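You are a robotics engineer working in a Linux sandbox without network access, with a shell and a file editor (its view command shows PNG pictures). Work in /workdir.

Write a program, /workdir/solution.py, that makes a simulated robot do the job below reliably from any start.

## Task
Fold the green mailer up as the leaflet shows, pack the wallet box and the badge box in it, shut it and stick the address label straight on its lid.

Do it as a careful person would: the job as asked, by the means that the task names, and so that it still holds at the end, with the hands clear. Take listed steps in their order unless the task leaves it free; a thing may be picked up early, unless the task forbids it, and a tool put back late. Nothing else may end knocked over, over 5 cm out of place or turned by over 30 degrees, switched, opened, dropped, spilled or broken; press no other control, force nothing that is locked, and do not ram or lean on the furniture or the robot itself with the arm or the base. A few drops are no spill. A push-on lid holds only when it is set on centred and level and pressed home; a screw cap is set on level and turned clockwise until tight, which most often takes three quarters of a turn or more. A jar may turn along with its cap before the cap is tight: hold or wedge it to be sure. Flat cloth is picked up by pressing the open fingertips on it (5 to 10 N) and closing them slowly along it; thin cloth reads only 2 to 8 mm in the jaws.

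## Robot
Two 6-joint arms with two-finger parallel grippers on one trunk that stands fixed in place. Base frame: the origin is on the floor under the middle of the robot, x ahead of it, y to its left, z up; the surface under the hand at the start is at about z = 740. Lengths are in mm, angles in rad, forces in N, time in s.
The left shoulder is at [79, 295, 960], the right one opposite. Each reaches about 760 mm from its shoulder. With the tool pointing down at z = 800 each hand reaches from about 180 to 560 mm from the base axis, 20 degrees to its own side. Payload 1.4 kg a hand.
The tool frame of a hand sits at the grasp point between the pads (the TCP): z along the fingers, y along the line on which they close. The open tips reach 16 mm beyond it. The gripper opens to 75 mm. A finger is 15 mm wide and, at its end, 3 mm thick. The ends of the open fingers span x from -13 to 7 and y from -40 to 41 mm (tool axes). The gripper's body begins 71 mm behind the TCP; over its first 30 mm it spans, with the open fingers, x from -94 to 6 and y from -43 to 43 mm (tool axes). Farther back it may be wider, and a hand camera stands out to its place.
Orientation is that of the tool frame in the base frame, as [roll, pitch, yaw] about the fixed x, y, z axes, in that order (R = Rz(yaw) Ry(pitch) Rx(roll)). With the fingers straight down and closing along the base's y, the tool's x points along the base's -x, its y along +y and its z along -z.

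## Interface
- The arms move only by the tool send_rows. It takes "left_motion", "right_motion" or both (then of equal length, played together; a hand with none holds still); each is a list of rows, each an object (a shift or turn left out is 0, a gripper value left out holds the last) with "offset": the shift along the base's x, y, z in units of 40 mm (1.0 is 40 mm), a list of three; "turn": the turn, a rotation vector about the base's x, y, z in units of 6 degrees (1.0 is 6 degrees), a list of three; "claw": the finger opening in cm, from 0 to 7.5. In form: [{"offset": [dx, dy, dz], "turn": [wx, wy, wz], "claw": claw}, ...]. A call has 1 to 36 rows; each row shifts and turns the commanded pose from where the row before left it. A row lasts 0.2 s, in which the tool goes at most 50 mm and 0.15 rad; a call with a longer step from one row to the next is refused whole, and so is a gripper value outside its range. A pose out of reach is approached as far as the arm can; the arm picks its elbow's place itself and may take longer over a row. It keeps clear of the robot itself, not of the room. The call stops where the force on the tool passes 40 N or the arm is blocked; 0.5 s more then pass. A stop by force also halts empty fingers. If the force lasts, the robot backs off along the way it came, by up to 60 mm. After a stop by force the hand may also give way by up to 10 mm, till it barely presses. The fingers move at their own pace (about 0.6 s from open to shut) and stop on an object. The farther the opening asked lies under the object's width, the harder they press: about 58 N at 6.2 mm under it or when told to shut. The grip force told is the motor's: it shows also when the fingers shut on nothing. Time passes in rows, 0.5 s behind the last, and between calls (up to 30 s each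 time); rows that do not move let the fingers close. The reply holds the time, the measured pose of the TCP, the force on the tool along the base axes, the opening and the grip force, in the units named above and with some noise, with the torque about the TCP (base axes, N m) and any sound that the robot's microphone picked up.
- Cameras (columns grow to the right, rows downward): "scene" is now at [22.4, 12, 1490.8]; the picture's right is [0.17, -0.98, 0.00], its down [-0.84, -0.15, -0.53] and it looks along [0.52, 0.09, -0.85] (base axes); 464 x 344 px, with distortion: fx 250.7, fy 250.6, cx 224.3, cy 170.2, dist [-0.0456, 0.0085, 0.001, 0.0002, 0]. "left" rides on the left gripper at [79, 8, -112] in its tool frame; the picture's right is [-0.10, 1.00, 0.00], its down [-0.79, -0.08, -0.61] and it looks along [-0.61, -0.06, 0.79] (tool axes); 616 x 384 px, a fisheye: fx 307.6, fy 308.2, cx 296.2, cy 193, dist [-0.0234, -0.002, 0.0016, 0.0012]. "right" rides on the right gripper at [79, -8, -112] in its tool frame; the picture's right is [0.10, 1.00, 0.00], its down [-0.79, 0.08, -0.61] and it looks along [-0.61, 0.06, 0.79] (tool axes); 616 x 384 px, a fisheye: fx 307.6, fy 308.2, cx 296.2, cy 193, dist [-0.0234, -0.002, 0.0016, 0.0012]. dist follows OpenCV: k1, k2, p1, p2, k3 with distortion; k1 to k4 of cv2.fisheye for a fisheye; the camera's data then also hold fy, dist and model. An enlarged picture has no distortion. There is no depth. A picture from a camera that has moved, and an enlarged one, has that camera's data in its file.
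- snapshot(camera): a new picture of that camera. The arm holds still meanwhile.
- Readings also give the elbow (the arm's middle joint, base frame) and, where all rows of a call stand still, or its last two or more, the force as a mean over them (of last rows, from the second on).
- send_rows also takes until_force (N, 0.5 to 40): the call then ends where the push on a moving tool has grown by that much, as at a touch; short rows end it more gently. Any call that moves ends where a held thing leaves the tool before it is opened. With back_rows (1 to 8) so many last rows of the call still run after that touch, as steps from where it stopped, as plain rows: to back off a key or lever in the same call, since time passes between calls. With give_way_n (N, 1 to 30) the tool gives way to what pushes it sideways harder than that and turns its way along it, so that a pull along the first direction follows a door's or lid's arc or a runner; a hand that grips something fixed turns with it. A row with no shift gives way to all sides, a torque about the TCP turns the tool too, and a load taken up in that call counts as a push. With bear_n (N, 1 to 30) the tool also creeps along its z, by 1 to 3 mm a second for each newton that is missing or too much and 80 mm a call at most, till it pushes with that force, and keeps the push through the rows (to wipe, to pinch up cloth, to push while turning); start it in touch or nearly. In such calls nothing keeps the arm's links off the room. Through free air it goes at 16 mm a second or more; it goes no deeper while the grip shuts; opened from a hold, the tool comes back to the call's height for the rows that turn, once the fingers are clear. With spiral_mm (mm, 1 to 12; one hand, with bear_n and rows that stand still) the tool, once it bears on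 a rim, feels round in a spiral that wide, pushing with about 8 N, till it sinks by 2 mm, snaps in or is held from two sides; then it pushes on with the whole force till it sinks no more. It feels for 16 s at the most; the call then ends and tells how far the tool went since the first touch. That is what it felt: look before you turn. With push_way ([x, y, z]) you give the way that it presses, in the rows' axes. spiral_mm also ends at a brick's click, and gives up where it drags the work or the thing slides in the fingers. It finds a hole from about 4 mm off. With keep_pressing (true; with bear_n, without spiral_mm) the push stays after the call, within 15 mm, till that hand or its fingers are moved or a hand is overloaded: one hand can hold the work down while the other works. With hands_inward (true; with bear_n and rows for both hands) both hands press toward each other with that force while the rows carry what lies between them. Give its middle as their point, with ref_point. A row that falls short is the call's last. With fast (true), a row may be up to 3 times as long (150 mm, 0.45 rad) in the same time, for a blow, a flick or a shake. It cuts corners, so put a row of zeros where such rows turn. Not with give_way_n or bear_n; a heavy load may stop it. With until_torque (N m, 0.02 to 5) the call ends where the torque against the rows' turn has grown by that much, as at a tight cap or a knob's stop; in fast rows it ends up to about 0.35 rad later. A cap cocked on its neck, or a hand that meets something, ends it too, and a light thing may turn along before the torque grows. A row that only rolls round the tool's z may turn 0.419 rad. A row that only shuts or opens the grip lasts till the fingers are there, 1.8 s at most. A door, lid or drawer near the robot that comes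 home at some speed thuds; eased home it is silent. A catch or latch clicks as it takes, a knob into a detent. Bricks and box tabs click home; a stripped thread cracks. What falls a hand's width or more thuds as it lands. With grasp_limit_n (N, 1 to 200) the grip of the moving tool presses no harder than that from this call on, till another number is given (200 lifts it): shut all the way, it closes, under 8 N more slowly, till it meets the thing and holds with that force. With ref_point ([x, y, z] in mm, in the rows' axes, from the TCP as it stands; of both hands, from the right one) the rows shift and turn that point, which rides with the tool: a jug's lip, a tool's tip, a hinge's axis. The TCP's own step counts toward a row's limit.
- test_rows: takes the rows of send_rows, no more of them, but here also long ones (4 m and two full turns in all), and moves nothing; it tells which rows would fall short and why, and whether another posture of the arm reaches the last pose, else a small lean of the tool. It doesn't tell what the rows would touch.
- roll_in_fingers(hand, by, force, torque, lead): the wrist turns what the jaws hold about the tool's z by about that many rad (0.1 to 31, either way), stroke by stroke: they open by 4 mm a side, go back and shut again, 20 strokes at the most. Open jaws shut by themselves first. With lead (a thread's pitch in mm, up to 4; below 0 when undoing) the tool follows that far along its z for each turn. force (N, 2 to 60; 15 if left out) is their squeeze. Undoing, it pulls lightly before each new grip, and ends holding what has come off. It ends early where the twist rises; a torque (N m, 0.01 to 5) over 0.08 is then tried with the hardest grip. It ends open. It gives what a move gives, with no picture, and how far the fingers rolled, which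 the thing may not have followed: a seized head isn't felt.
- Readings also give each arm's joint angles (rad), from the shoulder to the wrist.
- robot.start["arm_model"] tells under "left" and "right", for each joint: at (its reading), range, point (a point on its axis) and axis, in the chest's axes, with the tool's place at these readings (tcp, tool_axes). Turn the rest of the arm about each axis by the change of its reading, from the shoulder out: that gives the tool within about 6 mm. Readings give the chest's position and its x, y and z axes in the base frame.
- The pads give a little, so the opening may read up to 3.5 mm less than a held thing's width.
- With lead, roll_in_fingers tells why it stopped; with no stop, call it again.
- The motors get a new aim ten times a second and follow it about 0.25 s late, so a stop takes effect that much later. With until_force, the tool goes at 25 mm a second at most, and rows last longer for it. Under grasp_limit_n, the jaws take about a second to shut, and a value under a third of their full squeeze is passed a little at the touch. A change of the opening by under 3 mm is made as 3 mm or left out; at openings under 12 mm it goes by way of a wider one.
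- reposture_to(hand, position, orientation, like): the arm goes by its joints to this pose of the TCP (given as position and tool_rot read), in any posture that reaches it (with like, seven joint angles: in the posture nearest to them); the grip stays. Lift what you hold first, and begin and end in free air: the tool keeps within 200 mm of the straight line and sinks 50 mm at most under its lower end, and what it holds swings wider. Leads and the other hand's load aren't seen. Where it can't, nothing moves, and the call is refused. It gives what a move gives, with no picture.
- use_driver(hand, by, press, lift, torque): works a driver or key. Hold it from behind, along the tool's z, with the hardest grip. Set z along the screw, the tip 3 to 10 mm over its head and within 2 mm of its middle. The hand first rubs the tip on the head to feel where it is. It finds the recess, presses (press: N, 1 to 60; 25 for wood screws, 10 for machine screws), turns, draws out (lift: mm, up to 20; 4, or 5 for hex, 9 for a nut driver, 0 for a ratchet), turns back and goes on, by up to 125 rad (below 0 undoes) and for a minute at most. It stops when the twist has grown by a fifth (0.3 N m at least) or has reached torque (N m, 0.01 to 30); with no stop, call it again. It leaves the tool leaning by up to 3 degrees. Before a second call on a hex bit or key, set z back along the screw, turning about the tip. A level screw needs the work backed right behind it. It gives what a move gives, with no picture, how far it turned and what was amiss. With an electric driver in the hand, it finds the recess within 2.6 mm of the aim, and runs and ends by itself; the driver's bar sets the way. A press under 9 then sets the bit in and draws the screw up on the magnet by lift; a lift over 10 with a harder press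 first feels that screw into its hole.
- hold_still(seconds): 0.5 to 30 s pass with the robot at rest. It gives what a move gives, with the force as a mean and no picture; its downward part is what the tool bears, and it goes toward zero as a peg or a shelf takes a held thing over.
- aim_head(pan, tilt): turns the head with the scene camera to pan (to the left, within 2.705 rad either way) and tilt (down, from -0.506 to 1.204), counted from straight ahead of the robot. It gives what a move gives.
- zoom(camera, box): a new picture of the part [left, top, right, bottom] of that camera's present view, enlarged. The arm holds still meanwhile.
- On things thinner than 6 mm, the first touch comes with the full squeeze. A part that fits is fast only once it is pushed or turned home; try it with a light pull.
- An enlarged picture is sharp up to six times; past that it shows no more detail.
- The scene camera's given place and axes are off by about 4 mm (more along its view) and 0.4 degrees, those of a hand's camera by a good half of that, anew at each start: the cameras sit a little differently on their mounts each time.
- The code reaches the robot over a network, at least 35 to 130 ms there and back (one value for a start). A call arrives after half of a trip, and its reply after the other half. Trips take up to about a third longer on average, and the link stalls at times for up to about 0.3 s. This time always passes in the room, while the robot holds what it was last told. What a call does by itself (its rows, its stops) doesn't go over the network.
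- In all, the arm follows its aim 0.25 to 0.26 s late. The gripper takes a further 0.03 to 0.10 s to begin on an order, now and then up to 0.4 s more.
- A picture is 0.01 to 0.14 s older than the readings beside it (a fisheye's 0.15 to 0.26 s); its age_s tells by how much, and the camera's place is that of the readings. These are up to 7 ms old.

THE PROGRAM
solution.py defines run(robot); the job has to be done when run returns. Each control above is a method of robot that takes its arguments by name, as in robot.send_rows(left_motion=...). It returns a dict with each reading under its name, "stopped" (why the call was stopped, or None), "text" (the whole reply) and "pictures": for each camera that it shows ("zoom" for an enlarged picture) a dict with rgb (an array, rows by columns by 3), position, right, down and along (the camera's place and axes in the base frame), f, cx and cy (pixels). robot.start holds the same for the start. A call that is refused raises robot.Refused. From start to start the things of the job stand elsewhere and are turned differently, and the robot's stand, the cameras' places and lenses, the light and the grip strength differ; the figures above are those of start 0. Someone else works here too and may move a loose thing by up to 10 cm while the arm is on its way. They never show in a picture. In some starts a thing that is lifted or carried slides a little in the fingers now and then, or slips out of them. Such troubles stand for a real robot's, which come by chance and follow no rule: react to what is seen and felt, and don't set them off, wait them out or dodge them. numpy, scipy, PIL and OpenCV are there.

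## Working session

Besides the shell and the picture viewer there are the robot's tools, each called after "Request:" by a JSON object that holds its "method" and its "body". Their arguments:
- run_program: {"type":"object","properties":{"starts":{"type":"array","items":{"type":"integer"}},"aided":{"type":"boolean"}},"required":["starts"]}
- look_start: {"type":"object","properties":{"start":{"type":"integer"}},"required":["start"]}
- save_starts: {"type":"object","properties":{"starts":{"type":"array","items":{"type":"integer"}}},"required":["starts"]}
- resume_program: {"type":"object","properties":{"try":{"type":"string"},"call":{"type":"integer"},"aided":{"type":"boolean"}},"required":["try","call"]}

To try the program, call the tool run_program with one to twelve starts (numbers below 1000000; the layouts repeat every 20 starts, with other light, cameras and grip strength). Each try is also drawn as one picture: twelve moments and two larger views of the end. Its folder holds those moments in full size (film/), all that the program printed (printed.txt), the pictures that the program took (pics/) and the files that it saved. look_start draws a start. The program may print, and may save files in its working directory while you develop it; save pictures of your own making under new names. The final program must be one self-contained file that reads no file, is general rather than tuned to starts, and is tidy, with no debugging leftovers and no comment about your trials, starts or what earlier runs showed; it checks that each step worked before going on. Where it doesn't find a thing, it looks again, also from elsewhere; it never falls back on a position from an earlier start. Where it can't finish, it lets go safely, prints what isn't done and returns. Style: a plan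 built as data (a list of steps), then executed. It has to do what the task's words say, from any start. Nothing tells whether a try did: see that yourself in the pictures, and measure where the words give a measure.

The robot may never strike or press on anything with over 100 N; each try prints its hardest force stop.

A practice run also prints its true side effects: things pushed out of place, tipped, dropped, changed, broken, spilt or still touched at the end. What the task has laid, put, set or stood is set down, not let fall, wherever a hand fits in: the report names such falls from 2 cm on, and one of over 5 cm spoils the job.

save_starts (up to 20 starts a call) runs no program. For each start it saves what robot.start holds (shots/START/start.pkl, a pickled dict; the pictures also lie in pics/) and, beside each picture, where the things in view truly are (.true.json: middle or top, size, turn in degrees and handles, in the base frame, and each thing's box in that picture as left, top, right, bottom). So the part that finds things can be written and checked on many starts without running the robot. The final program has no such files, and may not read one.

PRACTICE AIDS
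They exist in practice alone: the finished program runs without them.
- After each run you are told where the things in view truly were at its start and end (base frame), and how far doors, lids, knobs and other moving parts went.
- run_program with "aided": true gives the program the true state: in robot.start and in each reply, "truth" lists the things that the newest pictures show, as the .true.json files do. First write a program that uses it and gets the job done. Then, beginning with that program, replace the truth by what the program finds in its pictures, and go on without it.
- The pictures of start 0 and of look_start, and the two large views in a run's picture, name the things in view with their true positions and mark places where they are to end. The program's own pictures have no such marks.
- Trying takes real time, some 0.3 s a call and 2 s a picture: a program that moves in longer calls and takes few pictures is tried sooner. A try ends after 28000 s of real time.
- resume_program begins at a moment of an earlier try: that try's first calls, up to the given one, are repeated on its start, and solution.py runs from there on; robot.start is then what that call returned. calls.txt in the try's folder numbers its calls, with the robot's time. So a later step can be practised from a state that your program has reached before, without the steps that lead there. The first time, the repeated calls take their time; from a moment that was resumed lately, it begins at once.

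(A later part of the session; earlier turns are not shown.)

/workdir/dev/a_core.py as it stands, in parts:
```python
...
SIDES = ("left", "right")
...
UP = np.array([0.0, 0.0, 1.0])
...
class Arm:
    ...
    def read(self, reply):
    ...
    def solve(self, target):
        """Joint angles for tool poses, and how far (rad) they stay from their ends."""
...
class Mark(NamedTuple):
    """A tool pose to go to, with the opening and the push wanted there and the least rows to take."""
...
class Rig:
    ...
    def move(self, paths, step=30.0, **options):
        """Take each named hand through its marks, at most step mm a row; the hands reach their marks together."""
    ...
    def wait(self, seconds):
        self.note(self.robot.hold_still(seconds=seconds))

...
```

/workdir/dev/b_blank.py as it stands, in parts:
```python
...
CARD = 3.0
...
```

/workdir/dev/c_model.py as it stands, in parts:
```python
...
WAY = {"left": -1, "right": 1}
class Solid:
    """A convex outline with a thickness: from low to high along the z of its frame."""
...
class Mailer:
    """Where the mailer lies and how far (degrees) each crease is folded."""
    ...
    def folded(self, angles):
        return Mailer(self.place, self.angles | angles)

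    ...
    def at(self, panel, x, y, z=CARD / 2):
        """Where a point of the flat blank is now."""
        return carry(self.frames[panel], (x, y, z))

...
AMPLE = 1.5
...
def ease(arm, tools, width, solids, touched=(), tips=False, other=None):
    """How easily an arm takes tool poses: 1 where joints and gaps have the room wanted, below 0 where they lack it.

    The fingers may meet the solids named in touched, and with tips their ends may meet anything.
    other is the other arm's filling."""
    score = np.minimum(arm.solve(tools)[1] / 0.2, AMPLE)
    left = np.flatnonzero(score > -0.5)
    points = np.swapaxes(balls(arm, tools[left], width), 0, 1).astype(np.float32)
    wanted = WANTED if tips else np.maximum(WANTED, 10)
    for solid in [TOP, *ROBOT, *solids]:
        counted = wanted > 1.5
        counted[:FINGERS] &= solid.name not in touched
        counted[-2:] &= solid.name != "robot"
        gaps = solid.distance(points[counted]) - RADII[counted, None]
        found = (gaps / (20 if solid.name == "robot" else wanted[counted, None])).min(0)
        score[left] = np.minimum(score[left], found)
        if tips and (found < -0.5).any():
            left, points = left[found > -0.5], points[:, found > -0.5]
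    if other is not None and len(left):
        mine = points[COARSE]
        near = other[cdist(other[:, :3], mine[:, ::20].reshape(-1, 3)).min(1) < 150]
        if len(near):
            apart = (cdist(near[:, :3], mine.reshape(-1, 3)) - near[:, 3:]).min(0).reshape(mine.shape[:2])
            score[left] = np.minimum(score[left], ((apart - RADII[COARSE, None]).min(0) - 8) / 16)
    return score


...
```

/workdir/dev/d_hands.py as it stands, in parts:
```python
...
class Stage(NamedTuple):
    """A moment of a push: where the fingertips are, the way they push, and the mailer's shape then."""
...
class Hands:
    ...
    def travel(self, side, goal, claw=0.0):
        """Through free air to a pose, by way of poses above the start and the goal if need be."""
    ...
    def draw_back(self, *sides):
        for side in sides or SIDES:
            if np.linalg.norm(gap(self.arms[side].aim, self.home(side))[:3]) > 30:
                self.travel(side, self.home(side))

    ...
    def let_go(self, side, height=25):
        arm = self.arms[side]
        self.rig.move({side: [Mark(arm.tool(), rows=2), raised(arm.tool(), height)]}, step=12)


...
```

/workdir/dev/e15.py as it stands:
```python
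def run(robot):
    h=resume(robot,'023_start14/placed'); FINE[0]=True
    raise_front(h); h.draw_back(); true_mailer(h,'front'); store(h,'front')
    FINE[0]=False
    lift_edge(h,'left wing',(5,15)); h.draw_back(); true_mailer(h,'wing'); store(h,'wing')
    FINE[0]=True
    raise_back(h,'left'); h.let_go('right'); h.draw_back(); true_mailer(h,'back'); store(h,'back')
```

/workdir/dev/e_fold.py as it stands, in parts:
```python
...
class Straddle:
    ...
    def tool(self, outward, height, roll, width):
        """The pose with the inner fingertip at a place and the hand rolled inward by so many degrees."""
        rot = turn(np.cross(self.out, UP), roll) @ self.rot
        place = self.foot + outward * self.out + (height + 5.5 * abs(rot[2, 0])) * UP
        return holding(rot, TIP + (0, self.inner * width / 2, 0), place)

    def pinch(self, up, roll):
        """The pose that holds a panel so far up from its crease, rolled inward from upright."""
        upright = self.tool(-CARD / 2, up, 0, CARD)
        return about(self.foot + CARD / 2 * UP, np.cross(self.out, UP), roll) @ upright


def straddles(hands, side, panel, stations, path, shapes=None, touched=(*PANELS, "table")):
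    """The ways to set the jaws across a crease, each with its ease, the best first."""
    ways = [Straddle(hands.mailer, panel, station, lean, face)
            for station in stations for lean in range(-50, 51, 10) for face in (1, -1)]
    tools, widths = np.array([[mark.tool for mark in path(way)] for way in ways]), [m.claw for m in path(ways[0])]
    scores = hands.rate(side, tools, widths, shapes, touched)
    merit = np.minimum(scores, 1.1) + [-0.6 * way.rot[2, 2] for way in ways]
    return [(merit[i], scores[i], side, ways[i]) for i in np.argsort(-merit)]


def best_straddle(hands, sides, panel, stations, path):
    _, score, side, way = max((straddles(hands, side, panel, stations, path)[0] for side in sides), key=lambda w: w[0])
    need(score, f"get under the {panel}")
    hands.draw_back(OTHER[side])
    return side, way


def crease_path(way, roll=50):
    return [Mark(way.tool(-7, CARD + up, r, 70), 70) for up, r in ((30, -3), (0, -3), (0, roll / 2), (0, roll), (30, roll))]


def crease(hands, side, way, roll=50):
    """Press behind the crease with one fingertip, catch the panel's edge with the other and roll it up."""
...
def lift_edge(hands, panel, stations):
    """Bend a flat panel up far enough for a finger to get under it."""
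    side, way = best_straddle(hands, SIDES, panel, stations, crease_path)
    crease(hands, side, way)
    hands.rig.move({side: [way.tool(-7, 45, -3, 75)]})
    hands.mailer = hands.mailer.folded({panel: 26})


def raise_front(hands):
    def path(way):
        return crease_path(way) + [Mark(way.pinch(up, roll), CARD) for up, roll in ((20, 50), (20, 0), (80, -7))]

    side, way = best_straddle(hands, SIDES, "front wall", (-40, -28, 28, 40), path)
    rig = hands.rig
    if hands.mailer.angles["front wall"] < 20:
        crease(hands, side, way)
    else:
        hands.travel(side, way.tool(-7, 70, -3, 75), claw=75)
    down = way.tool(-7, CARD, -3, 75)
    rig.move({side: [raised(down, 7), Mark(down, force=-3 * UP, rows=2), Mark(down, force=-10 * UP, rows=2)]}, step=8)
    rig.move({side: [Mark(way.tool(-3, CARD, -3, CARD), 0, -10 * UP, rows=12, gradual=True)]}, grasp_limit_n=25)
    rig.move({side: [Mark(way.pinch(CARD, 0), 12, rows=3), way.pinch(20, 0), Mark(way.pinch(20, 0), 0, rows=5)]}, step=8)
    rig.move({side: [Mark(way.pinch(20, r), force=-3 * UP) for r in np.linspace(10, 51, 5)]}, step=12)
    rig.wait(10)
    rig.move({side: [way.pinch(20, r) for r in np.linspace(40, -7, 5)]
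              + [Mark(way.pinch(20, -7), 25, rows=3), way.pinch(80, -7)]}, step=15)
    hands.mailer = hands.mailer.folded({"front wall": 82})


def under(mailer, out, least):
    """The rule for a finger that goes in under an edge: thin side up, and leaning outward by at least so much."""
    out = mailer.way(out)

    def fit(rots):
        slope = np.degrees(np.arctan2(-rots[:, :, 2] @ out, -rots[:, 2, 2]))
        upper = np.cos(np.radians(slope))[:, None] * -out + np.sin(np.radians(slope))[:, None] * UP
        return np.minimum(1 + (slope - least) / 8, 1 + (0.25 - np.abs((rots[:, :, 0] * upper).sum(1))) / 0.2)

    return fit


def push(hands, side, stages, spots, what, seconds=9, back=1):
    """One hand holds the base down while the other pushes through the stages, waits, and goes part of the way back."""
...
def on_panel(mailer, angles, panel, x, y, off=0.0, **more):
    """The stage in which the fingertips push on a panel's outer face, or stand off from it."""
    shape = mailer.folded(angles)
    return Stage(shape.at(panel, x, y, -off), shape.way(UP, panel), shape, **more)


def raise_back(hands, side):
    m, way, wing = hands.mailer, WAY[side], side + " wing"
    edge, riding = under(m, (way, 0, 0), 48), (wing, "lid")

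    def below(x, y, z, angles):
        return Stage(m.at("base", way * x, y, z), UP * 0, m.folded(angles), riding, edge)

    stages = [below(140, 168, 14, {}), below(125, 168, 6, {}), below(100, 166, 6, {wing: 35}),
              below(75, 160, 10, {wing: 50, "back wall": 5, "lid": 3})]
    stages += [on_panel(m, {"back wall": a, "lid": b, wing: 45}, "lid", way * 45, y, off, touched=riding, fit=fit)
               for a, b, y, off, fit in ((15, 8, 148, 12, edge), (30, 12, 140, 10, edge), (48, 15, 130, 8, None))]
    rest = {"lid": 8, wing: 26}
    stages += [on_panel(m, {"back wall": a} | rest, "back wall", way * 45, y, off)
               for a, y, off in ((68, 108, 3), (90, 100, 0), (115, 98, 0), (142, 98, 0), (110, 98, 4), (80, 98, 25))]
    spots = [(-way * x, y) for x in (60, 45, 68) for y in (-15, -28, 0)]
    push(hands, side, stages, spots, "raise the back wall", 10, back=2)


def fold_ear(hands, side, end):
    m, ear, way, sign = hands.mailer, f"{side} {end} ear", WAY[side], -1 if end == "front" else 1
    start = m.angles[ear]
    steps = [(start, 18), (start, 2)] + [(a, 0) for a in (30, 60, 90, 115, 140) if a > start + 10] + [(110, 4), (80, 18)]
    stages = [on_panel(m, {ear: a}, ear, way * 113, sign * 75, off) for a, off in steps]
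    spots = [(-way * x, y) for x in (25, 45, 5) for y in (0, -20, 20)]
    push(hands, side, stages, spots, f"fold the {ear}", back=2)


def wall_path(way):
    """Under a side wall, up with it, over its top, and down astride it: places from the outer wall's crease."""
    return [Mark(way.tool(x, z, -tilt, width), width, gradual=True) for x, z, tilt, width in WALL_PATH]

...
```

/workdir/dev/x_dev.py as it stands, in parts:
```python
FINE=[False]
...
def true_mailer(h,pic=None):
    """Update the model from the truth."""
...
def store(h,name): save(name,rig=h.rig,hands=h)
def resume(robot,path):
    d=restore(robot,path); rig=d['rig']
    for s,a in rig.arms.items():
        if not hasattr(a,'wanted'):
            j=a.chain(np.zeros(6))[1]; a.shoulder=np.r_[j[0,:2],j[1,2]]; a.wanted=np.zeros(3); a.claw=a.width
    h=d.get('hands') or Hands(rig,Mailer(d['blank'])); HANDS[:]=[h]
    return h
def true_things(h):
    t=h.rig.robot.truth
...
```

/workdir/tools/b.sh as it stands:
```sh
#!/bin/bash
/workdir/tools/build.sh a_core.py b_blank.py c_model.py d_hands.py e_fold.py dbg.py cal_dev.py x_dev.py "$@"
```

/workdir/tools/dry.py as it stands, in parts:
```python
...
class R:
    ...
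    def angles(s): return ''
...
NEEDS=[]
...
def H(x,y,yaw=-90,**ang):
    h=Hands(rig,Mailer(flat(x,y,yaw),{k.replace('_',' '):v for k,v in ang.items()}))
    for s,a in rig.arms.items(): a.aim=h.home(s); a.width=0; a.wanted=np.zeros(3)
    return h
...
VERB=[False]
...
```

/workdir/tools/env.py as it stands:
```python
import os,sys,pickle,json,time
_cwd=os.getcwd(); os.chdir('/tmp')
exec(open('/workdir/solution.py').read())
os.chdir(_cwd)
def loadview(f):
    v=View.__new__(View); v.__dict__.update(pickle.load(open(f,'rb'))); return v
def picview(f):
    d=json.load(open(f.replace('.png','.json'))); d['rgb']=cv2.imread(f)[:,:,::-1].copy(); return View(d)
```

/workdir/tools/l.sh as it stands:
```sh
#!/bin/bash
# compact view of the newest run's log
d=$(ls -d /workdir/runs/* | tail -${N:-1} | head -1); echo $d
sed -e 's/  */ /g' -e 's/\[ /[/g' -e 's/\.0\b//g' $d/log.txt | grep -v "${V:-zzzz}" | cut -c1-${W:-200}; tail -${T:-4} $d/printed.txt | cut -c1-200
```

View /tmp/m.png

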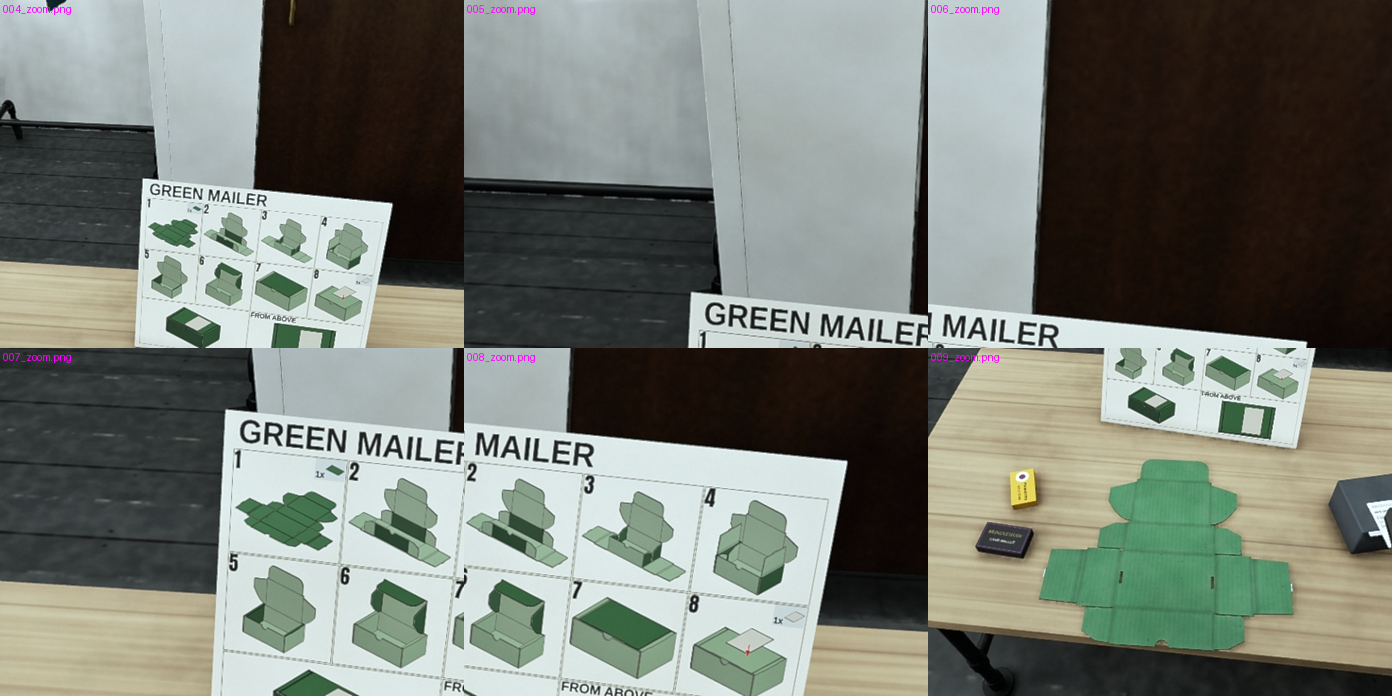

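```bash
cd /workdir && python3 - <<'E'
import re
p='dev/c_model.py'; s=open(p).read()
s=s.replace('''    score = np.minimum(arm.solve(tools)[1] / 0.2, AMPLE)
    left = np''','''    shape, tools = tools.shape[:-2], tools.reshape(-1, 4, 4)
    score = np.minimum(arm.solve(tools)[1] / 0.2, AMPLE)
    left = np''')
s=s.replace('''- 8) / 16)
    return score
''','''- 8) / 16)
    return score.reshape(shape)
''')
open(p,'w').write(s)
p='dev/e_fold.py'; s=open(p).read()
a=s.index('def raise_back'); b=s.index('def fold_ear')
s=s[:a]+'''def raise_back(hands, side):
    m, way, wing = hands.mailer, WAY[side], side + " wing"
    edge, riding = under(m, (way, 0, 0), 48), (wing, "lid")

    def below(x, y, z, angles):
        return Stage(m.at("base", way * x, y, z), UP * 0, m.folded(angles), riding, edge)

    stages = [below(140, 168, 14, {}), below(125, 168, 6, {}), below(100, 166, 6, {wing: 35}),
              below(75, 160, 10, {wing: 50, "back wall": 5, "lid": 3})]
    stages += [on_panel(m, {"back wall": a, "lid": b, wing: 45}, "lid", way * 55, y, off, touched=riding, fit=fit)
               for a, b, y, off, fit in ((15, 8, 152, 10, edge), (30, 12, 145, 8, None), (48, 15, 132, 6, None))]
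    rest = {"lid": 8, wing: 26}
    stages += [on_panel(m, {"back wall": a} | rest, "back wall", way * 58, y, off)
               for a, y, off in ((68, 108, 3), (90, 100, 0), (105, 98, 0), (85, 98, 4))]
    stages.append(on_panel(m, {"back wall": 62} | rest, "back wall", way * 145, 100, 10))
    spots = [(-way * x, y) for x in (55, 40, 65) for y in (-15, -28, 0)]
    push(hands, side, stages, spots, "raise the back wall", 8, back=2)


def set_back(hands, side):
    m, way = hands.mailer, WAY[side]
    start = m.angles["back wall"]
    steps = [(start, 145, 14), (start, 100, 12), (start, 62, 8), (start + 15, 58, 0), (90, 58, 0), (115, 58, 0), (142, 58, 0),
             (115, 58, 4), (83, 70, 14), (83, 145, 14)]
    stages = [on_panel(m, {"back wall": a}, "back wall", way * x, 98, off, touched=(side + " wing",)) for a, x, off in steps]
    spots = [(-way * x, y) for x in (125, 135, 110) for y in (0, -20, 20)]
    push(hands, side, stages, spots, "set the back wall", 10, back=3)


'''+s[b:]
open(p,'w').write(s)
E
tools/b.sh e15.py; cat > /tmp/d1.py <<'E'
VERB[0]=True
t=time.time()
h=H(364,25,front_wall=82,left_wing=26); raise_back(h,'left'); print(NEEDS,time.time()-t)
set_back(h,'left'); print(NEEDS,time.time()-t)
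for st in (88,94,100):
  h=H(364,25,front_wall=82)
  print(st,[(round(float(w[1]),2),w[2]) for w in (straddles(h,'left','back wall',(-st,),crease_path)[0],straddles(h,'right','back wall',(st,),crease_path)[0])])
E
python3 tools/dry.py "$(cat /tmp/d1.py)"
```

```text
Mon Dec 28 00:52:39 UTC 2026
   0 lean60 az-145 table#2:1.65 left inner wall#15:3.29 fit [1.9]
   1 lean60 az-145 table#2:0.99 left inner wall#15:2.62 fit [1.9]
   2 lean60 az-145 table#2:0.99 left inner wall#15:2.62 fit [1.9]
   3 lean60 az-145 table#2:1.32 left wing#0:2.06 fit [1.9]
   4 lean70 az-141 left back ear#2:0.79 table#2:0.96 fit [2.]
   5 lean80 az-162 left wing#0:0.66 left inner wall#15:1.45 fit None
   6 lean70 az180 left wing#0:1.63 J5:1.64 fit None
   7 lean70 az167 back wall#-37:1.29 left back ear#-29:1.30 fit None
   8 lean60 az159 back wall#-43:1.36 left back ear#-37:1.45 fit None
   9 lean60 az159 left back ear#-29:1.73 back wall#-43:1.83 fit None
   10 lean60 az159 J4:1.56 left back ear#-29:1.76 fit None
   11 lean50 az168 J4:2.12 table#8:3.53 fit None
   hold 0.59 [ 65. -28.   6.] lean30 az-6 right wing#2:0.59 right front ear#0:0.65
   hold 0.59 [ 65. -28.   6.] lean30 az-6 right wing#2:0.59 right front ear#0:0.65
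   0 lean60 az-145 table#2:1.65 left inner wall#15:3.29 fit [1.9]
   1 lean60 az-145 table#2:0.99 left inner wall#15:2.62 fit [1.9]
   2 lean60 az-145 table#2:0.99 left inner wall#15:2.62 fit [1.9]
   3 lean60 az-145 table#2:1.32 left wing#0:2.06 fit [1.9]
   4 lean70 az-141 left back ear#2:0.79 table#2:0.96 fit [2.]
   5 lean80 az-162 left wing#0:0.66 left inner wall#15:1.45 fit None
   6 lean70 az180 left wing#0:1.63 J5:1.64 fit None
   7 lean70 az167 back wall#-37:1.29 left back ear#-29:1.30 fit None
   8 lean60 az159 back wall#-43:1.36 left back ear#-37:1.45 fit None
   9 lean60 az159 left back ear#-29:1.73 back wall#-43:1.83 fit None
   10 lean60 az159 J4:1.56 left back ear#-29:1.76 fit None
   11 lean50 az168 J4:2.12 table#8:3.53 fit None
[('raise the back wall', 0.59)] 4.883159160614014
   0 lean50 az168 table#8:1.83 J4:2.14 fit None
   1 lean50 az168 table#8:1.91 left back ear#-37:2.64 fit None
   2 lean50 az168 left back ear#-33:0.80 back wall#-37:0.85 fit None
   3 lean50 az153 back wall#-40:0.90 lid#-40:1.06 fit None
   4 lean50 az153 J4:1.51 back wall#-43:1.52 fit None
   5 lean50 az153 J4:2.08 left back ear#-29:2.18 fit None
   6 lean50 az168 left back ear#-29:1.85 table#8:1.93 fit None
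   7 lean50 az168 left back ear#-29:1.94 back wall#-33:2.24 fit None
   8 lean50 az168 left wing#15:1.95 left back ear#-29:2.21 fit None
   9 lean50 az168 J4:2.30 table#8:2.86 fit None
   hold 1.5 [135.  -0.   5.] lean20 az-18 lid#15:1.68 lid#15:1.68
[('raise the back wall', 0.59), ('set the back wall', 0.8)] 7.5457844734191895
88 [(1.5, 'left'), (1.5, 'right')]
94 [(1.5, 'left'), (1.5, 'right')]
100 [(1.5, 'left'), (1.5, 'right')]
```

```bash
cd /workdir && cat > dev/e16.py <<'E'
def run(robot):
    h=resume(robot,'023_start14/placed'); FINE[0]=True
    raise_front(h); h.draw_back(); true_mailer(h,'front'); store(h,'front')
    lift_edge(h,'back wall',(-93,)); h.draw_back(); true_mailer(h,'notch'); store(h,'notch')
E
tools/b.sh e16.py
```

```text
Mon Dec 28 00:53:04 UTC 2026
```

Request:
{"method": "resume_program", "body": {"try": "023_start14", "call": 53, "aided": true}}

```text
start 14: the program crashed; ended at 100 s after 0 calls; force stops 0; side effects: none; picture: runs/024_start14/film.png
truly, at the start (base frame, mm): green mailer middle [406.0, 57.0, 741.0], turned -88.0 degrees; wallet box middle [450.0, 349.0, 749.0], turned -94.0 degrees; green mailer inside top [410.0, 58.0, 743.0], turned -88.0 degrees; badge box middle [563.0, 351.0, 748.0], turned -160.0 degrees; address label middle [511.0, -311.0, 815.0], turned -75.0 degrees; green mailer right front ear middle [331.0, -48.0, 741.0], turned to -0.0 degrees (shut 90.0, open 0.0); green mailer front wall middle [326.0, 54.0, 741.0], turned to 0.0 degrees (shut 90.0, open 0.0); green mailer right outer wall middle [410.0, -56.0, 741.0], turned to -0.0 degrees (shut 90.0, open 0.0); green mailer right wall top middle [412.0, -88.0, 741.0], turned to -0.0 degrees (shut 90.0, open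 0.0); green mailer right inner wall middle [413.0, -120.0, 741.0], turned to -0.0 degrees (shut 90.0, open 0.0); green mailer right back ear middle [490.0, -42.0, 741.0], turned to 0.0 degrees (shut 90.0, open 0.0); green mailer left front ear middle [323.0, 157.0, 741.0], turned to -0.0 degrees (shut 90.0, open 0.0); green mailer back wall middle [487.0, 60.0, 741.0], turned to -0.0 degrees (shut 90.0, open 0.0); green mailer left outer wall middle [402.0, 170.0, 741.0], turned to -0.0 degrees (shut 90.0, open 0.0); green mailer left wall top middle [401.0, 203.0, 741.0], turned to -0.0 degrees (shut 90.0, open 0.0); green mailer right lid wing middle [570.0, -30.0, 741.0], turned to 0.0 degrees (shut 90.0, open 0.0)
truly, at the end (base frame, mm): green mailer middle [364.0, 25.0, 742.0], turned -89.0 degrees; wallet box middle [450.0, 349.0, 749.0], turned -94.0 degrees; green mailer inside top [368.0, 25.0, 743.0], turned -89.0 degrees; badge box middle [563.0, 351.0, 748.0], turned -160.0 degrees; address label middle [511.0, -311.0, 815.0], turned -75.0 degrees; green mailer left inner wall middle [362.0, 203.0, 742.0], turned to -0.0 degrees (shut 90.0, open 0.0); label feeder middle [550.0, -301.0, 777.0], turned -75.0 degrees; green mailer left wall top middle [362.0, 171.0, 742.0], turned to 0.1 degrees (shut 90.0, open 0.0); green mailer right inner wall middle [367.0, -152.0, 742.0], turned to -0.0 degrees (shut 90.0, open 0.0); green mailer left outer wall middle [363.0, 138.0, 742.0], turned to 0.0 degrees (shut 90.0, open 0.0); green mailer left front ear middle [283.0, 127.0, 742.0], turned to 0.0 degrees (shut 90.0, open 0.0); green mailer right wall top middle [366.0, -121.0, 742.0], turned to 0.1 degrees (shut 90.0, open 0.0); green mailer left back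 ear middle [442.0, 129.0, 742.0], turned to 0.0 degrees (shut 90.0, open 0.0); green mailer right outer wall middle [366.0, -88.0, 741.0], turned to -0.0 degrees (shut 90.0, open 0.0); green mailer right front ear middle [286.0, -78.0, 742.0], turned to 0.0 degrees (shut 90.0, open 0.0); green mailer right back ear middle [445.0, -76.0, 742.0], turned to 0.0 degrees (shut 90.0, open 0.0)
truly, parts that move: green mailer right front ear turns from 90 (shut) to 0 (open) degrees: -0 at the start, -0 to -0 on the way, 0 at the end; green mailer front wall turns from 90 (shut) to 0 (open) degrees: 0 at the start, 0 to 0 on the way, 0 at the end; green mailer right outer wall turns from 90 (shut) to 0 (open) degrees: -0 at the start, -0 to -0 on the way, -0 at the end; green mailer right wall top turns from 90 (shut) to 0 (open) degrees: -0 at the start, -0 to 0.1 on the way, 0.1 at the end; green mailer right inner wall turns from 90 (shut) to 0 (open) degrees: -0 at the start, -0 to -0 on the way, -0 at the end; green mailer right back ear turns from 90 (shut) to 0 (open) degrees: 0 at the start, 0 to 0 on the way, 0 at the end; green mailer left front ear turns from 90 (shut) to 0 (open) degrees: -0 at the start, -0 to -0 on the way, 0 at the end; green mailer back wall turns from 90 (shut) to 0 (open) degrees: -0 at the start, -0 to -0 on the way, -0 at the end
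Traceback (most recent call last):
  File "solution.py", line 1255, in run
    raise_front(h); h.draw_back(); true_mailer(h,'front'); store(h,'front')
    ~~~~~~~~~~~^^^
  File "solution.py", line 958, in raise_front
    side, way = best_straddle(hands, SIDES, "front wall", (-40, -28, 28, 40), path)
                ~~~~~~~~~~~~~^^^^^^^^^^^^^^^^^^^^^^^^^^^^^^^^^^^^^^^^^^^^^^^^^^^^^^
  File "solution.py", line 923, in best_straddle
    _, score, side, way = max((straddles(hands, side, panel, stations, path)[0] for side in sides), key=lambda w: w[0])
                          ~~~^^^^^^^^^^^^^^^^^^^^^^^^^^^^^^^^^^^^^^^^^^^^^^^^^^^^^^^^^^^^^^^^^^^^^^^^^^^^^^^^^^^^^^^^^^
  File "solution.py", line 923, in <genexpr>
    _, score, side, way = max((straddles(hands, side, panel, stations, path)[0] for side in sides), key=lambda w: w[0])
                               ~~~~~~~~~^^^^^^^^^^^^^^^^^^^^^^^^^^^^^^^^^^^^
  File "solution.py", line 917, in straddles
    scores = hands.rate(side, tools, widths, shapes, touched)
  File "solution.py", line 831, in rate
    scores[left] = np.minimum(scores[left], ease(
                                            ~~~~^
  File "solution.py", line 716, in ease
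    gaps = solid.distance(points[counted]) - RADII[counted, None]
           ~~~~~~~~~~~~~~^^^^^^^^^^^^^^^^^
  File "solution.py", line 621, in distance
    d = self.planes @ np.reshape(points, (-1, 3)).T - self.offsets
        ~~~~~~~~~~~~^~~~~~~~~~~~~~~~~~~~~~~~~~~~~~~
ValueError: matmul: Input operand 1 has a mismatch in its core dimension 0, with gufunc signature (n?,k),(k,m?)->(n?,m?) (size 3 is different from 5)
```

```bash
cd /workdir && tools/l.sh
```

```text
/workdir/runs/024_start14
  File "solution.py", line 621, in distance
    d = self.planes @ np.reshape(points, (-1, 3)).T - self.offsets
        ~~~~~~~~~~~~^~~~~~~~~~~~~~~~~~~~~~~~~~~~~~~
ValueError: matmul: Input operand 1 has a mismatch in its core dimension 0, with gufunc signature (n?,k),(k,m?)->(n?,m?) (size 3 is different from 5)
```

```bash
cd /workdir && python3 - <<'E'
p='dev/x_dev.py'; s=open(p).read()
s=s.replace("HANDS[:]=[h]\n","HANDS[:]=[h]\n    h.things={n:Solid(s.name,s.frame,s.outline,s.low,s.high) for n,s in h.things.items()}; h.mailer=Mailer(h.mailer.place,h.mailer.angles)\n")
open(p,'w').write(s)
E
tools/b.sh e16.py
```

```text
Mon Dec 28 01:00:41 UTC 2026
```

Request:
{"method": "resume_program", "body": {"try": "023_start14", "call": 53, "aided": true}}

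```text
start 14: the program crashed; ended at 131 s after 12 calls; force stops 0; side effects: none; picture: runs/025_start14/film.png
truly, at the start (base frame, mm): green mailer middle [406.0, 57.0, 741.0], turned -88.0 degrees; wallet box middle [450.0, 349.0, 749.0], turned -94.0 degrees; green mailer inside top [410.0, 58.0, 743.0], turned -88.0 degrees; badge box middle [563.0, 351.0, 748.0], turned -160.0 degrees; address label middle [511.0, -311.0, 815.0], turned -75.0 degrees; green mailer right front ear middle [331.0, -48.0, 741.0], turned to -0.0 degrees (shut 90.0, open 0.0); green mailer front wall middle [326.0, 54.0, 741.0], turned to 0.0 degrees (shut 90.0, open 0.0); green mailer right outer wall middle [410.0, -56.0, 741.0], turned to -0.0 degrees (shut 90.0, open 0.0); green mailer right wall top middle [412.0, -88.0, 741.0], turned to -0.0 degrees (shut 90.0, open 0.0); green mailer right inner wall middle [413.0, -120.0, 741.0], turned to -0.0 degrees (shut 90.0, open 0.0); green mailer right back ear middle [490.0, -42.0, 741.0], turned to 0.0 degrees (shut 90.0, open 0.0); green mailer left front ear middle [323.0, 157.0, 741.0], turned to -0.0 degrees (shut 90.0, open 0.0); green mailer back wall middle [487.0, 60.0, 741.0], turned to -0.0 degrees (shut 90.0, open 0.0); green mailer left outer wall middle [402.0, 170.0, 741.0], turned to -0.0 degrees (shut 90.0, open 0.0); green mailer left wall top middle [401.0, 203.0, 741.0], turned to -0.0 degrees (shut 90.0, open 0.0); green mailer right lid wing middle [570.0, -30.0, 741.0], turned to 0.0 degrees (shut 90.0, open 0.0)
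truly, at the end (base frame, mm): green mailer middle [366.0, 25.0, 742.0], turned -89.0 degrees; wallet box middle [450.0, 349.0, 749.0], turned -94.0 degrees; green mailer inside top [370.0, 26.0, 743.0], turned -89.0 degrees; badge box middle [563.0, 351.0, 748.0], turned -160.0 degrees; address label middle [511.0, -311.0, 815.0], turned -75.0 degrees; green mailer left front ear middle [289.0, 127.0, 755.0], turned to 0.0 degrees (shut 90.0, open 0.0); green mailer front wall middle [290.0, 24.0, 756.0], turned to 29.1 degrees (shut 90.0, open 0.0); green mailer left outer wall middle [365.0, 138.0, 742.0], turned to 0.0 degrees (shut 90.0, open 0.0); green mailer left wall top middle [364.0, 171.0, 742.0], turned to 0.1 degrees (shut 90.0, open 0.0); green mailer left inner wall middle [364.0, 203.0, 742.0], turned to -0.0 degrees (shut 90.0, open 0.0); green mailer left back ear middle [444.0, 129.0, 742.0], turned to 0.0 degrees (shut 90.0, open 0.0); green mailer back wall middle [448.0, 27.0, 742.0], turned to -0.0 degrees (shut 90.0, open 0.0); green mailer right front ear middle [292.0, -78.0, 755.0], turned to 0.0 degrees (shut 90.0, open 0.0); green mailer right outer wall middle [368.0, -88.0, 742.0], turned to 0.0 degrees (shut 90.0, open 0.0); green mailer right back ear middle [448.0, -76.0, 742.0], turned to 0.0 degrees (shut 90.0, open 0.0); green mailer right wall top middle [369.0, -120.0, 742.0], turned to 0.1 degrees (shut 90.0, open 0.0)
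truly, parts that move: green mailer right front ear turns from 90 (shut) to 0 (open) degrees: -0 at the start, -0 to -0 on the way, 0 at the end; green mailer front wall turns from 90 (shut) to 0 (open) degrees: 0 at the start, 0 to 54.7 on the way, 29.1 at the end; green mailer right outer wall turns from 90 (shut) to 0 (open) degrees: -0 at the start, -0 to -0 on the way, 0 at the end; green mailer right wall top turns from 90 (shut) to 0 (open) degrees: -0 at the start, -0 to 0.1 on the way, 0.1 at the end; green mailer right inner wall turns from 90 (shut) to 0 (open) degrees: -0 at the start, -0 to -0 on the way, -0 at the end; green mailer right back ear turns from 90 (shut) to 0 (open) degrees: 0 at the start, 0 to 0 on the way, 0 at the end; green mailer left front ear turns from 90 (shut) to 0 (open) degrees: -0 at the start, -0 to -0 on the way, 0 at the end; green mailer back wall turns from 90 (shut) to 0 (open) degrees: -0 at the start, -0 to -0 on the way, -0 at the end
Traceback (most recent call last):
  File "solution.py", line 1256, in run
    raise_front(h); h.draw_back(); true_mailer(h,'front'); store(h,'front')
    ~~~~~~~~~~~^^^
  File "solution.py", line 961, in raise_front
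    crease(hands, side, way)
    ~~~~~~^^^^^^^^^^^^^^^^^^
  File "solution.py", line 942, in crease
    rig.move({side: [Mark(way.tool(-7, CARD, roll, arm.width), force=-4 * UP), Mark(way.tool(-7, CARD, roll, 75), 75, rows=3)]
    ~~~~~~~~^^^^^^^^^^^^^^^^^^^^^^^^^^^^^^^^^^^^^^^^^^^^^^^^^^^^^^^^^^^^^^^^^^^^^^^^^^^^^^^^^^^^^^^^^^^^^^^^^^^^^^^^^^^^^^^^^^
  File "solution.py", line 1213, in _logged
    try: _move(rig,g,step,**o)
         ~~~~~^^^^^^^^^^^^^^^^
  File "solution.py", line 375, in move
    raise Trouble("a move was cut short: " + str(reply["stopped"] or "out of reach"))
sol.Trouble: a move was cut short: stopped in row 1 (left hand): the held thing left the tool; the commanded pose is now the measured one
```

```bash
cd /workdir && tools/l.sh
```

```text
/workdir/runs/025_start14
 need get under the front wall 1.31 cpu 0.6
55 creas l -40,-83,10 m0,1,1 f0,0,0 w75 M=[364,25,742]-89 t0
56 creas l -42,-87,3 m2,6,2 f2,0,-5 w74 
57 creas l -45,-86,1 m5,4,3 f3,0,-15 w74 
58 creas l -46,-82,1 m6,0,4 f2,-1,-12 w58 M=[363,26,742]-89
59 creas l -46,-84,5 m6,10,3 f1,0,-18 w55 FW=7
60 creas l -44,-81,11 m4,8,2 f0,0,-16 w55 FW=19 M=[363,26,741]-89
61 creas l -44,-77,16 m4,7,3 f-1,0,-14 w55 FW=30
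62 creas l -44,-74,20 m4,6,3 f-1,0,-14 w55 FW=42
63 creas l -43,-69,24 m3,5,3 f0,1,-15 w55 FW=54
 ! 65 ['stopped in row 1 (left hand): the held thing left the tool; the commanded pose is now the measured one']
65 creas l -43,-65,25 m0,0,0 f0,1,-6 w32 FW=29 M=[366,25,742]-89
         ~~~~~^^^^^^^^^^^^^^^^
  File "solution.py", line 375, in move
    raise Trouble("a move was cut short: " + str(reply["stopped"] or "out of reach"))
sol.Trouble: a move was cut short: stopped in row 1 (left hand): the held thing left the tool; the commanded pose is now the measured one
```

```bash
cd /workdir && python3 - <<'E'
p='dev/e_fold.py'; s=open(p).read()
s=s.replace("""[Mark(way.tool(-7, CARD, roll, arm.width), force=-4 * UP), Mark(way.tool(-7, CARD, roll, 75), 75, rows=3)]""","""[Mark(arm.aim, 75, -12 * UP), Mark(way.tool(-7, CARD, roll, 75), rows=2)]""")
open(p,'w').write(s)
E
tools/b.sh e16.py
```

```text
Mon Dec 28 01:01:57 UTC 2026
```

Request:
{"method": "resume_program", "body": {"try": "023_start14", "call": 53, "aided": true}}

```text
start 14: the program ran to its end; ended at 222 s after 61 calls; force stops 0; side effects: none; picture: runs/026_start14/film.png
truly, at the start (base frame, mm): green mailer middle [406.0, 57.0, 741.0], turned -88.0 degrees; wallet box middle [450.0, 349.0, 749.0], turned -94.0 degrees; green mailer inside top [410.0, 58.0, 743.0], turned -88.0 degrees; badge box middle [563.0, 351.0, 748.0], turned -160.0 degrees; address label middle [511.0, -311.0, 815.0], turned -75.0 degrees; green mailer right front ear middle [331.0, -48.0, 741.0], turned to -0.0 degrees (shut 90.0, open 0.0); green mailer front wall middle [326.0, 54.0, 741.0], turned to 0.0 degrees (shut 90.0, open 0.0); green mailer right outer wall middle [410.0, -56.0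, 741.0], turned to -0.0 degrees (shut 90.0, open 0.0); green mailer right wall top middle [412.0, -88.0, 741.0], turned to -0.0 degrees (shut 90.0, open 0.0); green mailer right inner wall middle [413.0, -120.0, 741.0], turned to -0.0 degrees (shut 90.0, open 0.0); green mailer right back ear middle [490.0, -42.0, 741.0], turned to 0.0 degrees (shut 90.0, open 0.0); green mailer left front ear middle [323.0, 157.0, 741.0], turned to -0.0 degrees (shut 90.0, open 0.0); green mailer back wall middle [487.0, 60.0, 741.0], turned to -0.0 degrees (shut 90.0, open 0.0); green mailer left outer wall middle [402.0, 170.0, 741.0], turned to -0.0 degrees (shut 90.0, open 0.0); green mailer left wall top middle [401.0, 203.0, 741.0], turned to -0.0 degrees (shut 90.0, open 0.0); green mailer right lid wing middle [570.0, -30.0, 741.0], turned to 0.0 degrees (shut 90.0, open 0.0)
truly, at the end (base frame, mm): green mailer middle [343.0, 19.0, 747.0], turned -86.0 degrees; wallet box middle [450.0, 349.0, 749.0], turned -94.0 degrees; green mailer inside top [347.0, 19.0, 748.0], turned -86.0 degrees; badge box middle [563.0, 351.0, 748.0], turned -160.0 degrees; address label middle [511.0, -311.0, 815.0], turned -75.0 degrees; green mailer left inner wall middle [332.0, 196.0, 748.0], turned to -0.0 degrees (shut 90.0, open 0.0); green mailer left wall top middle [334.0, 165.0, 748.0], turned to 0.1 degrees (shut 90.0, open 0.0); green mailer right inner wall middle [355.0, -158.0, 747.0], turned to -0.0 degrees (shut 90.0, open 0.0); label feeder middle [550.0, -301.0, 777.0], turned -75.0 degrees; green mailer left front ear middle [277.0, 117.0, 778.0], turned to -0.9 degrees (shut 90.0, open 0.0); green mailer right wall top middle [353.0, -127.0, 747.0], turned to 0.1 degrees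 (shut 90.0, open 0.0); green mailer left outer wall middle [336.0, 132.0, 747.0], turned to 1.2 degrees (shut 90.0, open 0.0); green mailer right front ear middle [291.0, -87.0, 779.0], turned to 0.0 degrees (shut 90.0, open 0.0); green mailer right outer wall middle [351.0, -94.0, 747.0], turned to 0.1 degrees (shut 90.0, open 0.0); green mailer left back ear middle [416.0, 126.0, 742.0], turned to 0.0 degrees (shut 90.0, open 0.0); green mailer right back ear middle [429.0, -78.0, 742.0], turned to 0.6 degrees (shut 90.0, open 0.0)
truly, parts that move: green mailer right front ear turns from 90 (shut) to 0 (open) degrees: -0 at the start, -0 to -0 on the way, 0 at the end; green mailer front wall turns from 90 (shut) to 0 (open) degrees: 0 at the start, 0 to 117.4 on the way, 68.4 at the end; green mailer right outer wall turns from 90 (shut) to 0 (open) degrees: -0 at the start, -0 to 0.1 on the way, 0.1 at the end; green mailer right wall top turns from 90 (shut) to 0 (open) degrees: -0 at the start, -0 to 0.1 on the way, 0.1 at the end; green mailer right inner wall turns from 90 (shut) to 0 (open) degrees: -0 at the start, -0 to -0 on the way, -0 at the end; green mailer right back ear turns from 90 (shut) to 0 (open) degrees: 0 at the start, 0 to 0.6 on the way, 0.6 at the end; green mailer left front ear turns from 90 (shut) to 0 (open) degrees: -0 at the start, -0.9 to -0 on the way, -0.9 at the end; green mailer back wall turns from 90 (shut) to 0 (open) degrees: -0 at the start, -0 to 20.4 on the way, 5.5 at the end
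```

```bash
cd /workdir && tools/l.sh
```

```text
/workdir/runs/026_start14
 need get under the front wall 1.31 cpu 0.5
55 creas l -38,-85,11 m-2,3,1 f0,0,0 w75 M=[364,25,742]-89 t0
56 creas l -42,-87,3 m2,5,1 f2,0,-5 w74 M=[365,25,742]-89
57 creas l -44,-87,1 m4,5,3 f2,0,-14 w74 
58 creas l -46,-82,1 m6,0,4 f2,-1,-13 w58 M=[363,26,742]-89
59 creas l -45,-84,5 m5,10,3 f1,0,-18 w55 FW=7 M=[363,26,741]-89
60 creas l -44,-81,11 m4,8,2 f0,0,-16 w55 FW=19
61 creas l -44,-78,16 m4,7,3 f-1,0,-14 w55 FW=30
62 creas l -43,-73,21 m3,6,3 f-1,0,-14 w55 FW=42
63 creas l -43,-69,24 m3,6,3 f0,0,-15 w55 FW=54
65 creas l -42,-73,33 m2,10,-5 f0,1,-11 w74 FW=28 M=[363,26,742]-89
66 creas l -40,-73,36 m0,4,-2 f0,1,-1 w75 M=[364,25,742]-89
67 creas l -40,-74,42 m0,5,-1 f-1,1,1 w75 
68 creas l -40,-75,32 m0,-1,1 f0,0,0 w75 
69 creas l -40,-81,23 m0,0,0 f0,0,0 w75 
70 creas l -39,-81,11 m-1,-1,1 f-1,0,2 w75 
71 raise l -39,-81,11 m-1,-1,1 f-1,0,2 w75 
72 raise l -44,-85,3 m4,3,1 f2,1,-6 w75 M=[364,25,741]-89
73 raise l -45,-84,2 m5,2,2 f2,0,-12 w75 
74 raise l -44,-55,4 m4,5,2 f1,0,-10 w3 FW=87 M=[361,25,741]-89
75 raise l -38,-46,10 m-2,-6,-4 f0,0,-1 w12 BW=2 FW=74 M=[377,21,745]-87 t3
76 raise l -38,-45,24 m-2,-6,0 f-1,0,2 w12 BW=3 FW=70 M=[377,21,755]-87 t8
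77 raise l -39,-45,24 m-1,-7,-1 f-1,0,2 w2 BW=5 FW=78 M=[371,19,754]-89 t9
78 raise l -41,-44,21 m1,-4,3 f0,-1,0 w2 FW=90 M=[372,21,751]-90 RBE=0 t7
79 raise l -40,-37,20 m0,-7,2 f0,-1,-1 w2 BW=6 FW=99 M=[378,20,750]-90 t8
80 raise l -39,-33,22 m-1,-7,-1 f1,-1,-3 w3 BW=9 FW=106 M=[380,20,750]-90 t10
81 raise l -38,-28,28 m-2,-9,-10 f2,-2,-4 w3 BW=12 FW=113 LOW=1 M=[384,19,753]-90 t13
82 raise l -38,-22,41 m-2,-13,-26 f4,-4,-7 w3 BW=20 FW=114 LBE=0 LLW=0 M=[388,18,761]-89 t21
84 raise l -35,-26,24 m-5,-11,-5 f0,-1,-1 w3 BW=10 FW=115 LFE=-0 M=[387,17,751]-88 t10
85 raise l -38,-34,21 m-2,-7,0 f0,0,0 w2 BW=8 FW=107 M=[379,20,750]-89 t9
86 raise l -38,-44,24 m-2,-2,-1 f0,0,0 w2 FW=96 LOW=0 M=[371,20,751]-89
87 raise l -40,-48,24 m0,-1,0 f0,0,0 w2 FW=84 M=[367,22,751]-89
88 raise l -40,-54,23 m0,0,0 f0,0,0 w2 FW=74 M=[363,22,751]-89
89 raise l -40,-55,23 m0,0,0 f0,0,0 w25 BW=6 FW=68 M=[363,22,747]-89 t6
90 raise l -43,-61,81 m3,0,1 f-1,0,1 w25 
TRUE LBE=0.8 LFE=-0.9 LOW=0.5 RBE=0.6 M=[363, 22, 747] -89 t6
saved front at call 93
 need get under the back wall 1.5 cpu 1.2
95 creas l -91,81,8 m-2,1,0 f0,0,-1 w75 LLW=0 TF=0
96 creas l -89,82,5 m-4,0,-4 f-1,0,-5 w75 
97 creas l -90,82,3 m-3,0,-2 f-1,0,-14 w75 
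98 creas l -89,94,2 m-4,-12,-1 f0,-2,-13 w40 LOW=1 M=[360,22,747]-89
99 creas l -91,85,3 m-2,-21,0 f0,-1,-13 w25 M=[361,22,747]-89
100 creas l -91,72,2 m-2,-8,6 f0,-3,-10 w0 
101 creas l -91,65,2 m-2,-3,10 f0,-5,-7 w0 BW=5 M=[355,21,747]-88
102 creas l -92,55,1 m-1,5,15 f-1,-5,-7 w0 M=[348,20,747]-88
103 creas l -93,52,0 m0,5,18 f-1,-5,-9 w0 M=[346,20,747]-87
105 creas l -93,72,31 m0,-14,-13 f1,-5,-11 w74 M=[345,19,747]-87
106 creas l -94,71,32 m1,-2,-1 f1,-2,-1 w75 M=[343,19,747]-86
107 creas l -90,72,41 m-3,-4,-2 f0,-1,0 w75 
108 creas l -93,77,34 m0,-1,-4 f0,1,-2 w75 
109 creas l -95,81,21 m2,-1,-2 f0,0,-1 w75 RLW=0
110 creas l -93,82,11 m0,0,-3 f0,0,-1 w75 
111 lift_ l -96,83,40 m3,-1,3 f0,0,1 w75 
TRUE LFE=-0.9 LOW=1.2 RBE=0.6 M=[343, 19, 747] -86 t6
saved notch at call 114
```

```bash
cd /workdir && python3 - <<'E'
p='dev/e_fold.py'; s=open(p).read()
a=s.index('    def pinch(self'); b=s.index('def straddles')
s=s[:a].rstrip()+'\n\n\n'+s[b:]
a=s.index('def raise_front'); b=s.index('def under')
s=s[:a]+'''def raise_front(hands):
    """One fingertip holds the base down while the other sweeps the wall up and over."""
    def path(way):
        return crease_path(way, 58) + [Mark(way.tool(-17, z, r, 18), 18) for z, r in ((CARD, 52), (CARD, 0), (75, 0))]

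    side, way = best_straddle(hands, SIDES, "front wall", (-40, -28, 28, 40), path)
    rig = hands.rig
    if hands.mailer.angles["front wall"] < 25:
        crease(hands, side, way, 58)
    else:
        hands.travel(side, way.tool(-7, 70, -3, 75), claw=75)
    down = way.tool(-17, CARD, 0, 75)
    rig.move({side: [way.tool(-12, CARD + 9, 0, 75), Mark(down, force=-3 * UP, rows=2),
                     Mark(down, force=-16 * UP, rows=2)]}, step=8)
    rig.move({side: [Mark(way.tool(-17, CARD, r, w), w, -18 * UP, rows=3, gradual=True)
                     for r, w in ((2, 55), (4, 38), (8, 24), (22, 21), (38, 18), (54, 14))]}, grasp_limit_n=20)
    rig.wait(10)
    rig.move({side: [Mark(way.tool(-17, CARD, r, w), w, -f * UP, rows=2, gradual=True)
                     for r, w, f in ((35, 24, 16), (15, 34, 14), (0, 44, 8), (0, 44, 0))] + [way.tool(-17, 75, 0, 44)]},
             step=15)
    hands.mailer = hands.mailer.folded({"front wall": 82})


'''+s[b:]
open(p,'w').write(s)
E
cat > dev/e16.py <<'E'
def run(robot):
    h=resume(robot,'023_start14/placed'); FINE[0]=True
    raise_front(h); h.draw_back(); true_mailer(h,'front'); store(h,'front')
    FINE[0]=False
    lift_edge(h,'left wing',(5,15)); h.draw_back(); true_mailer(h,'wing'); store(h,'wing')
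    FINE[0]=True
    raise_back(h,'left'); h.let_go('right'); h.draw_back(); true_mailer(h,'back'); store(h,'back')
    set_back(h,'left'); h.let_go('right'); h.draw_back(); true_mailer(h,'back2'); store(h,'back2')
E
tools/b.sh e16.py; python3 tools/dry.py "
h=H(364,25); raise_front(h); lift_edge(h,'left wing',(5,15)); print(NEEDS)"
```

```text
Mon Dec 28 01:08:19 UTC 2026
[('get under the front wall', 1.18), ('get under the left wing', 1.5)]
```

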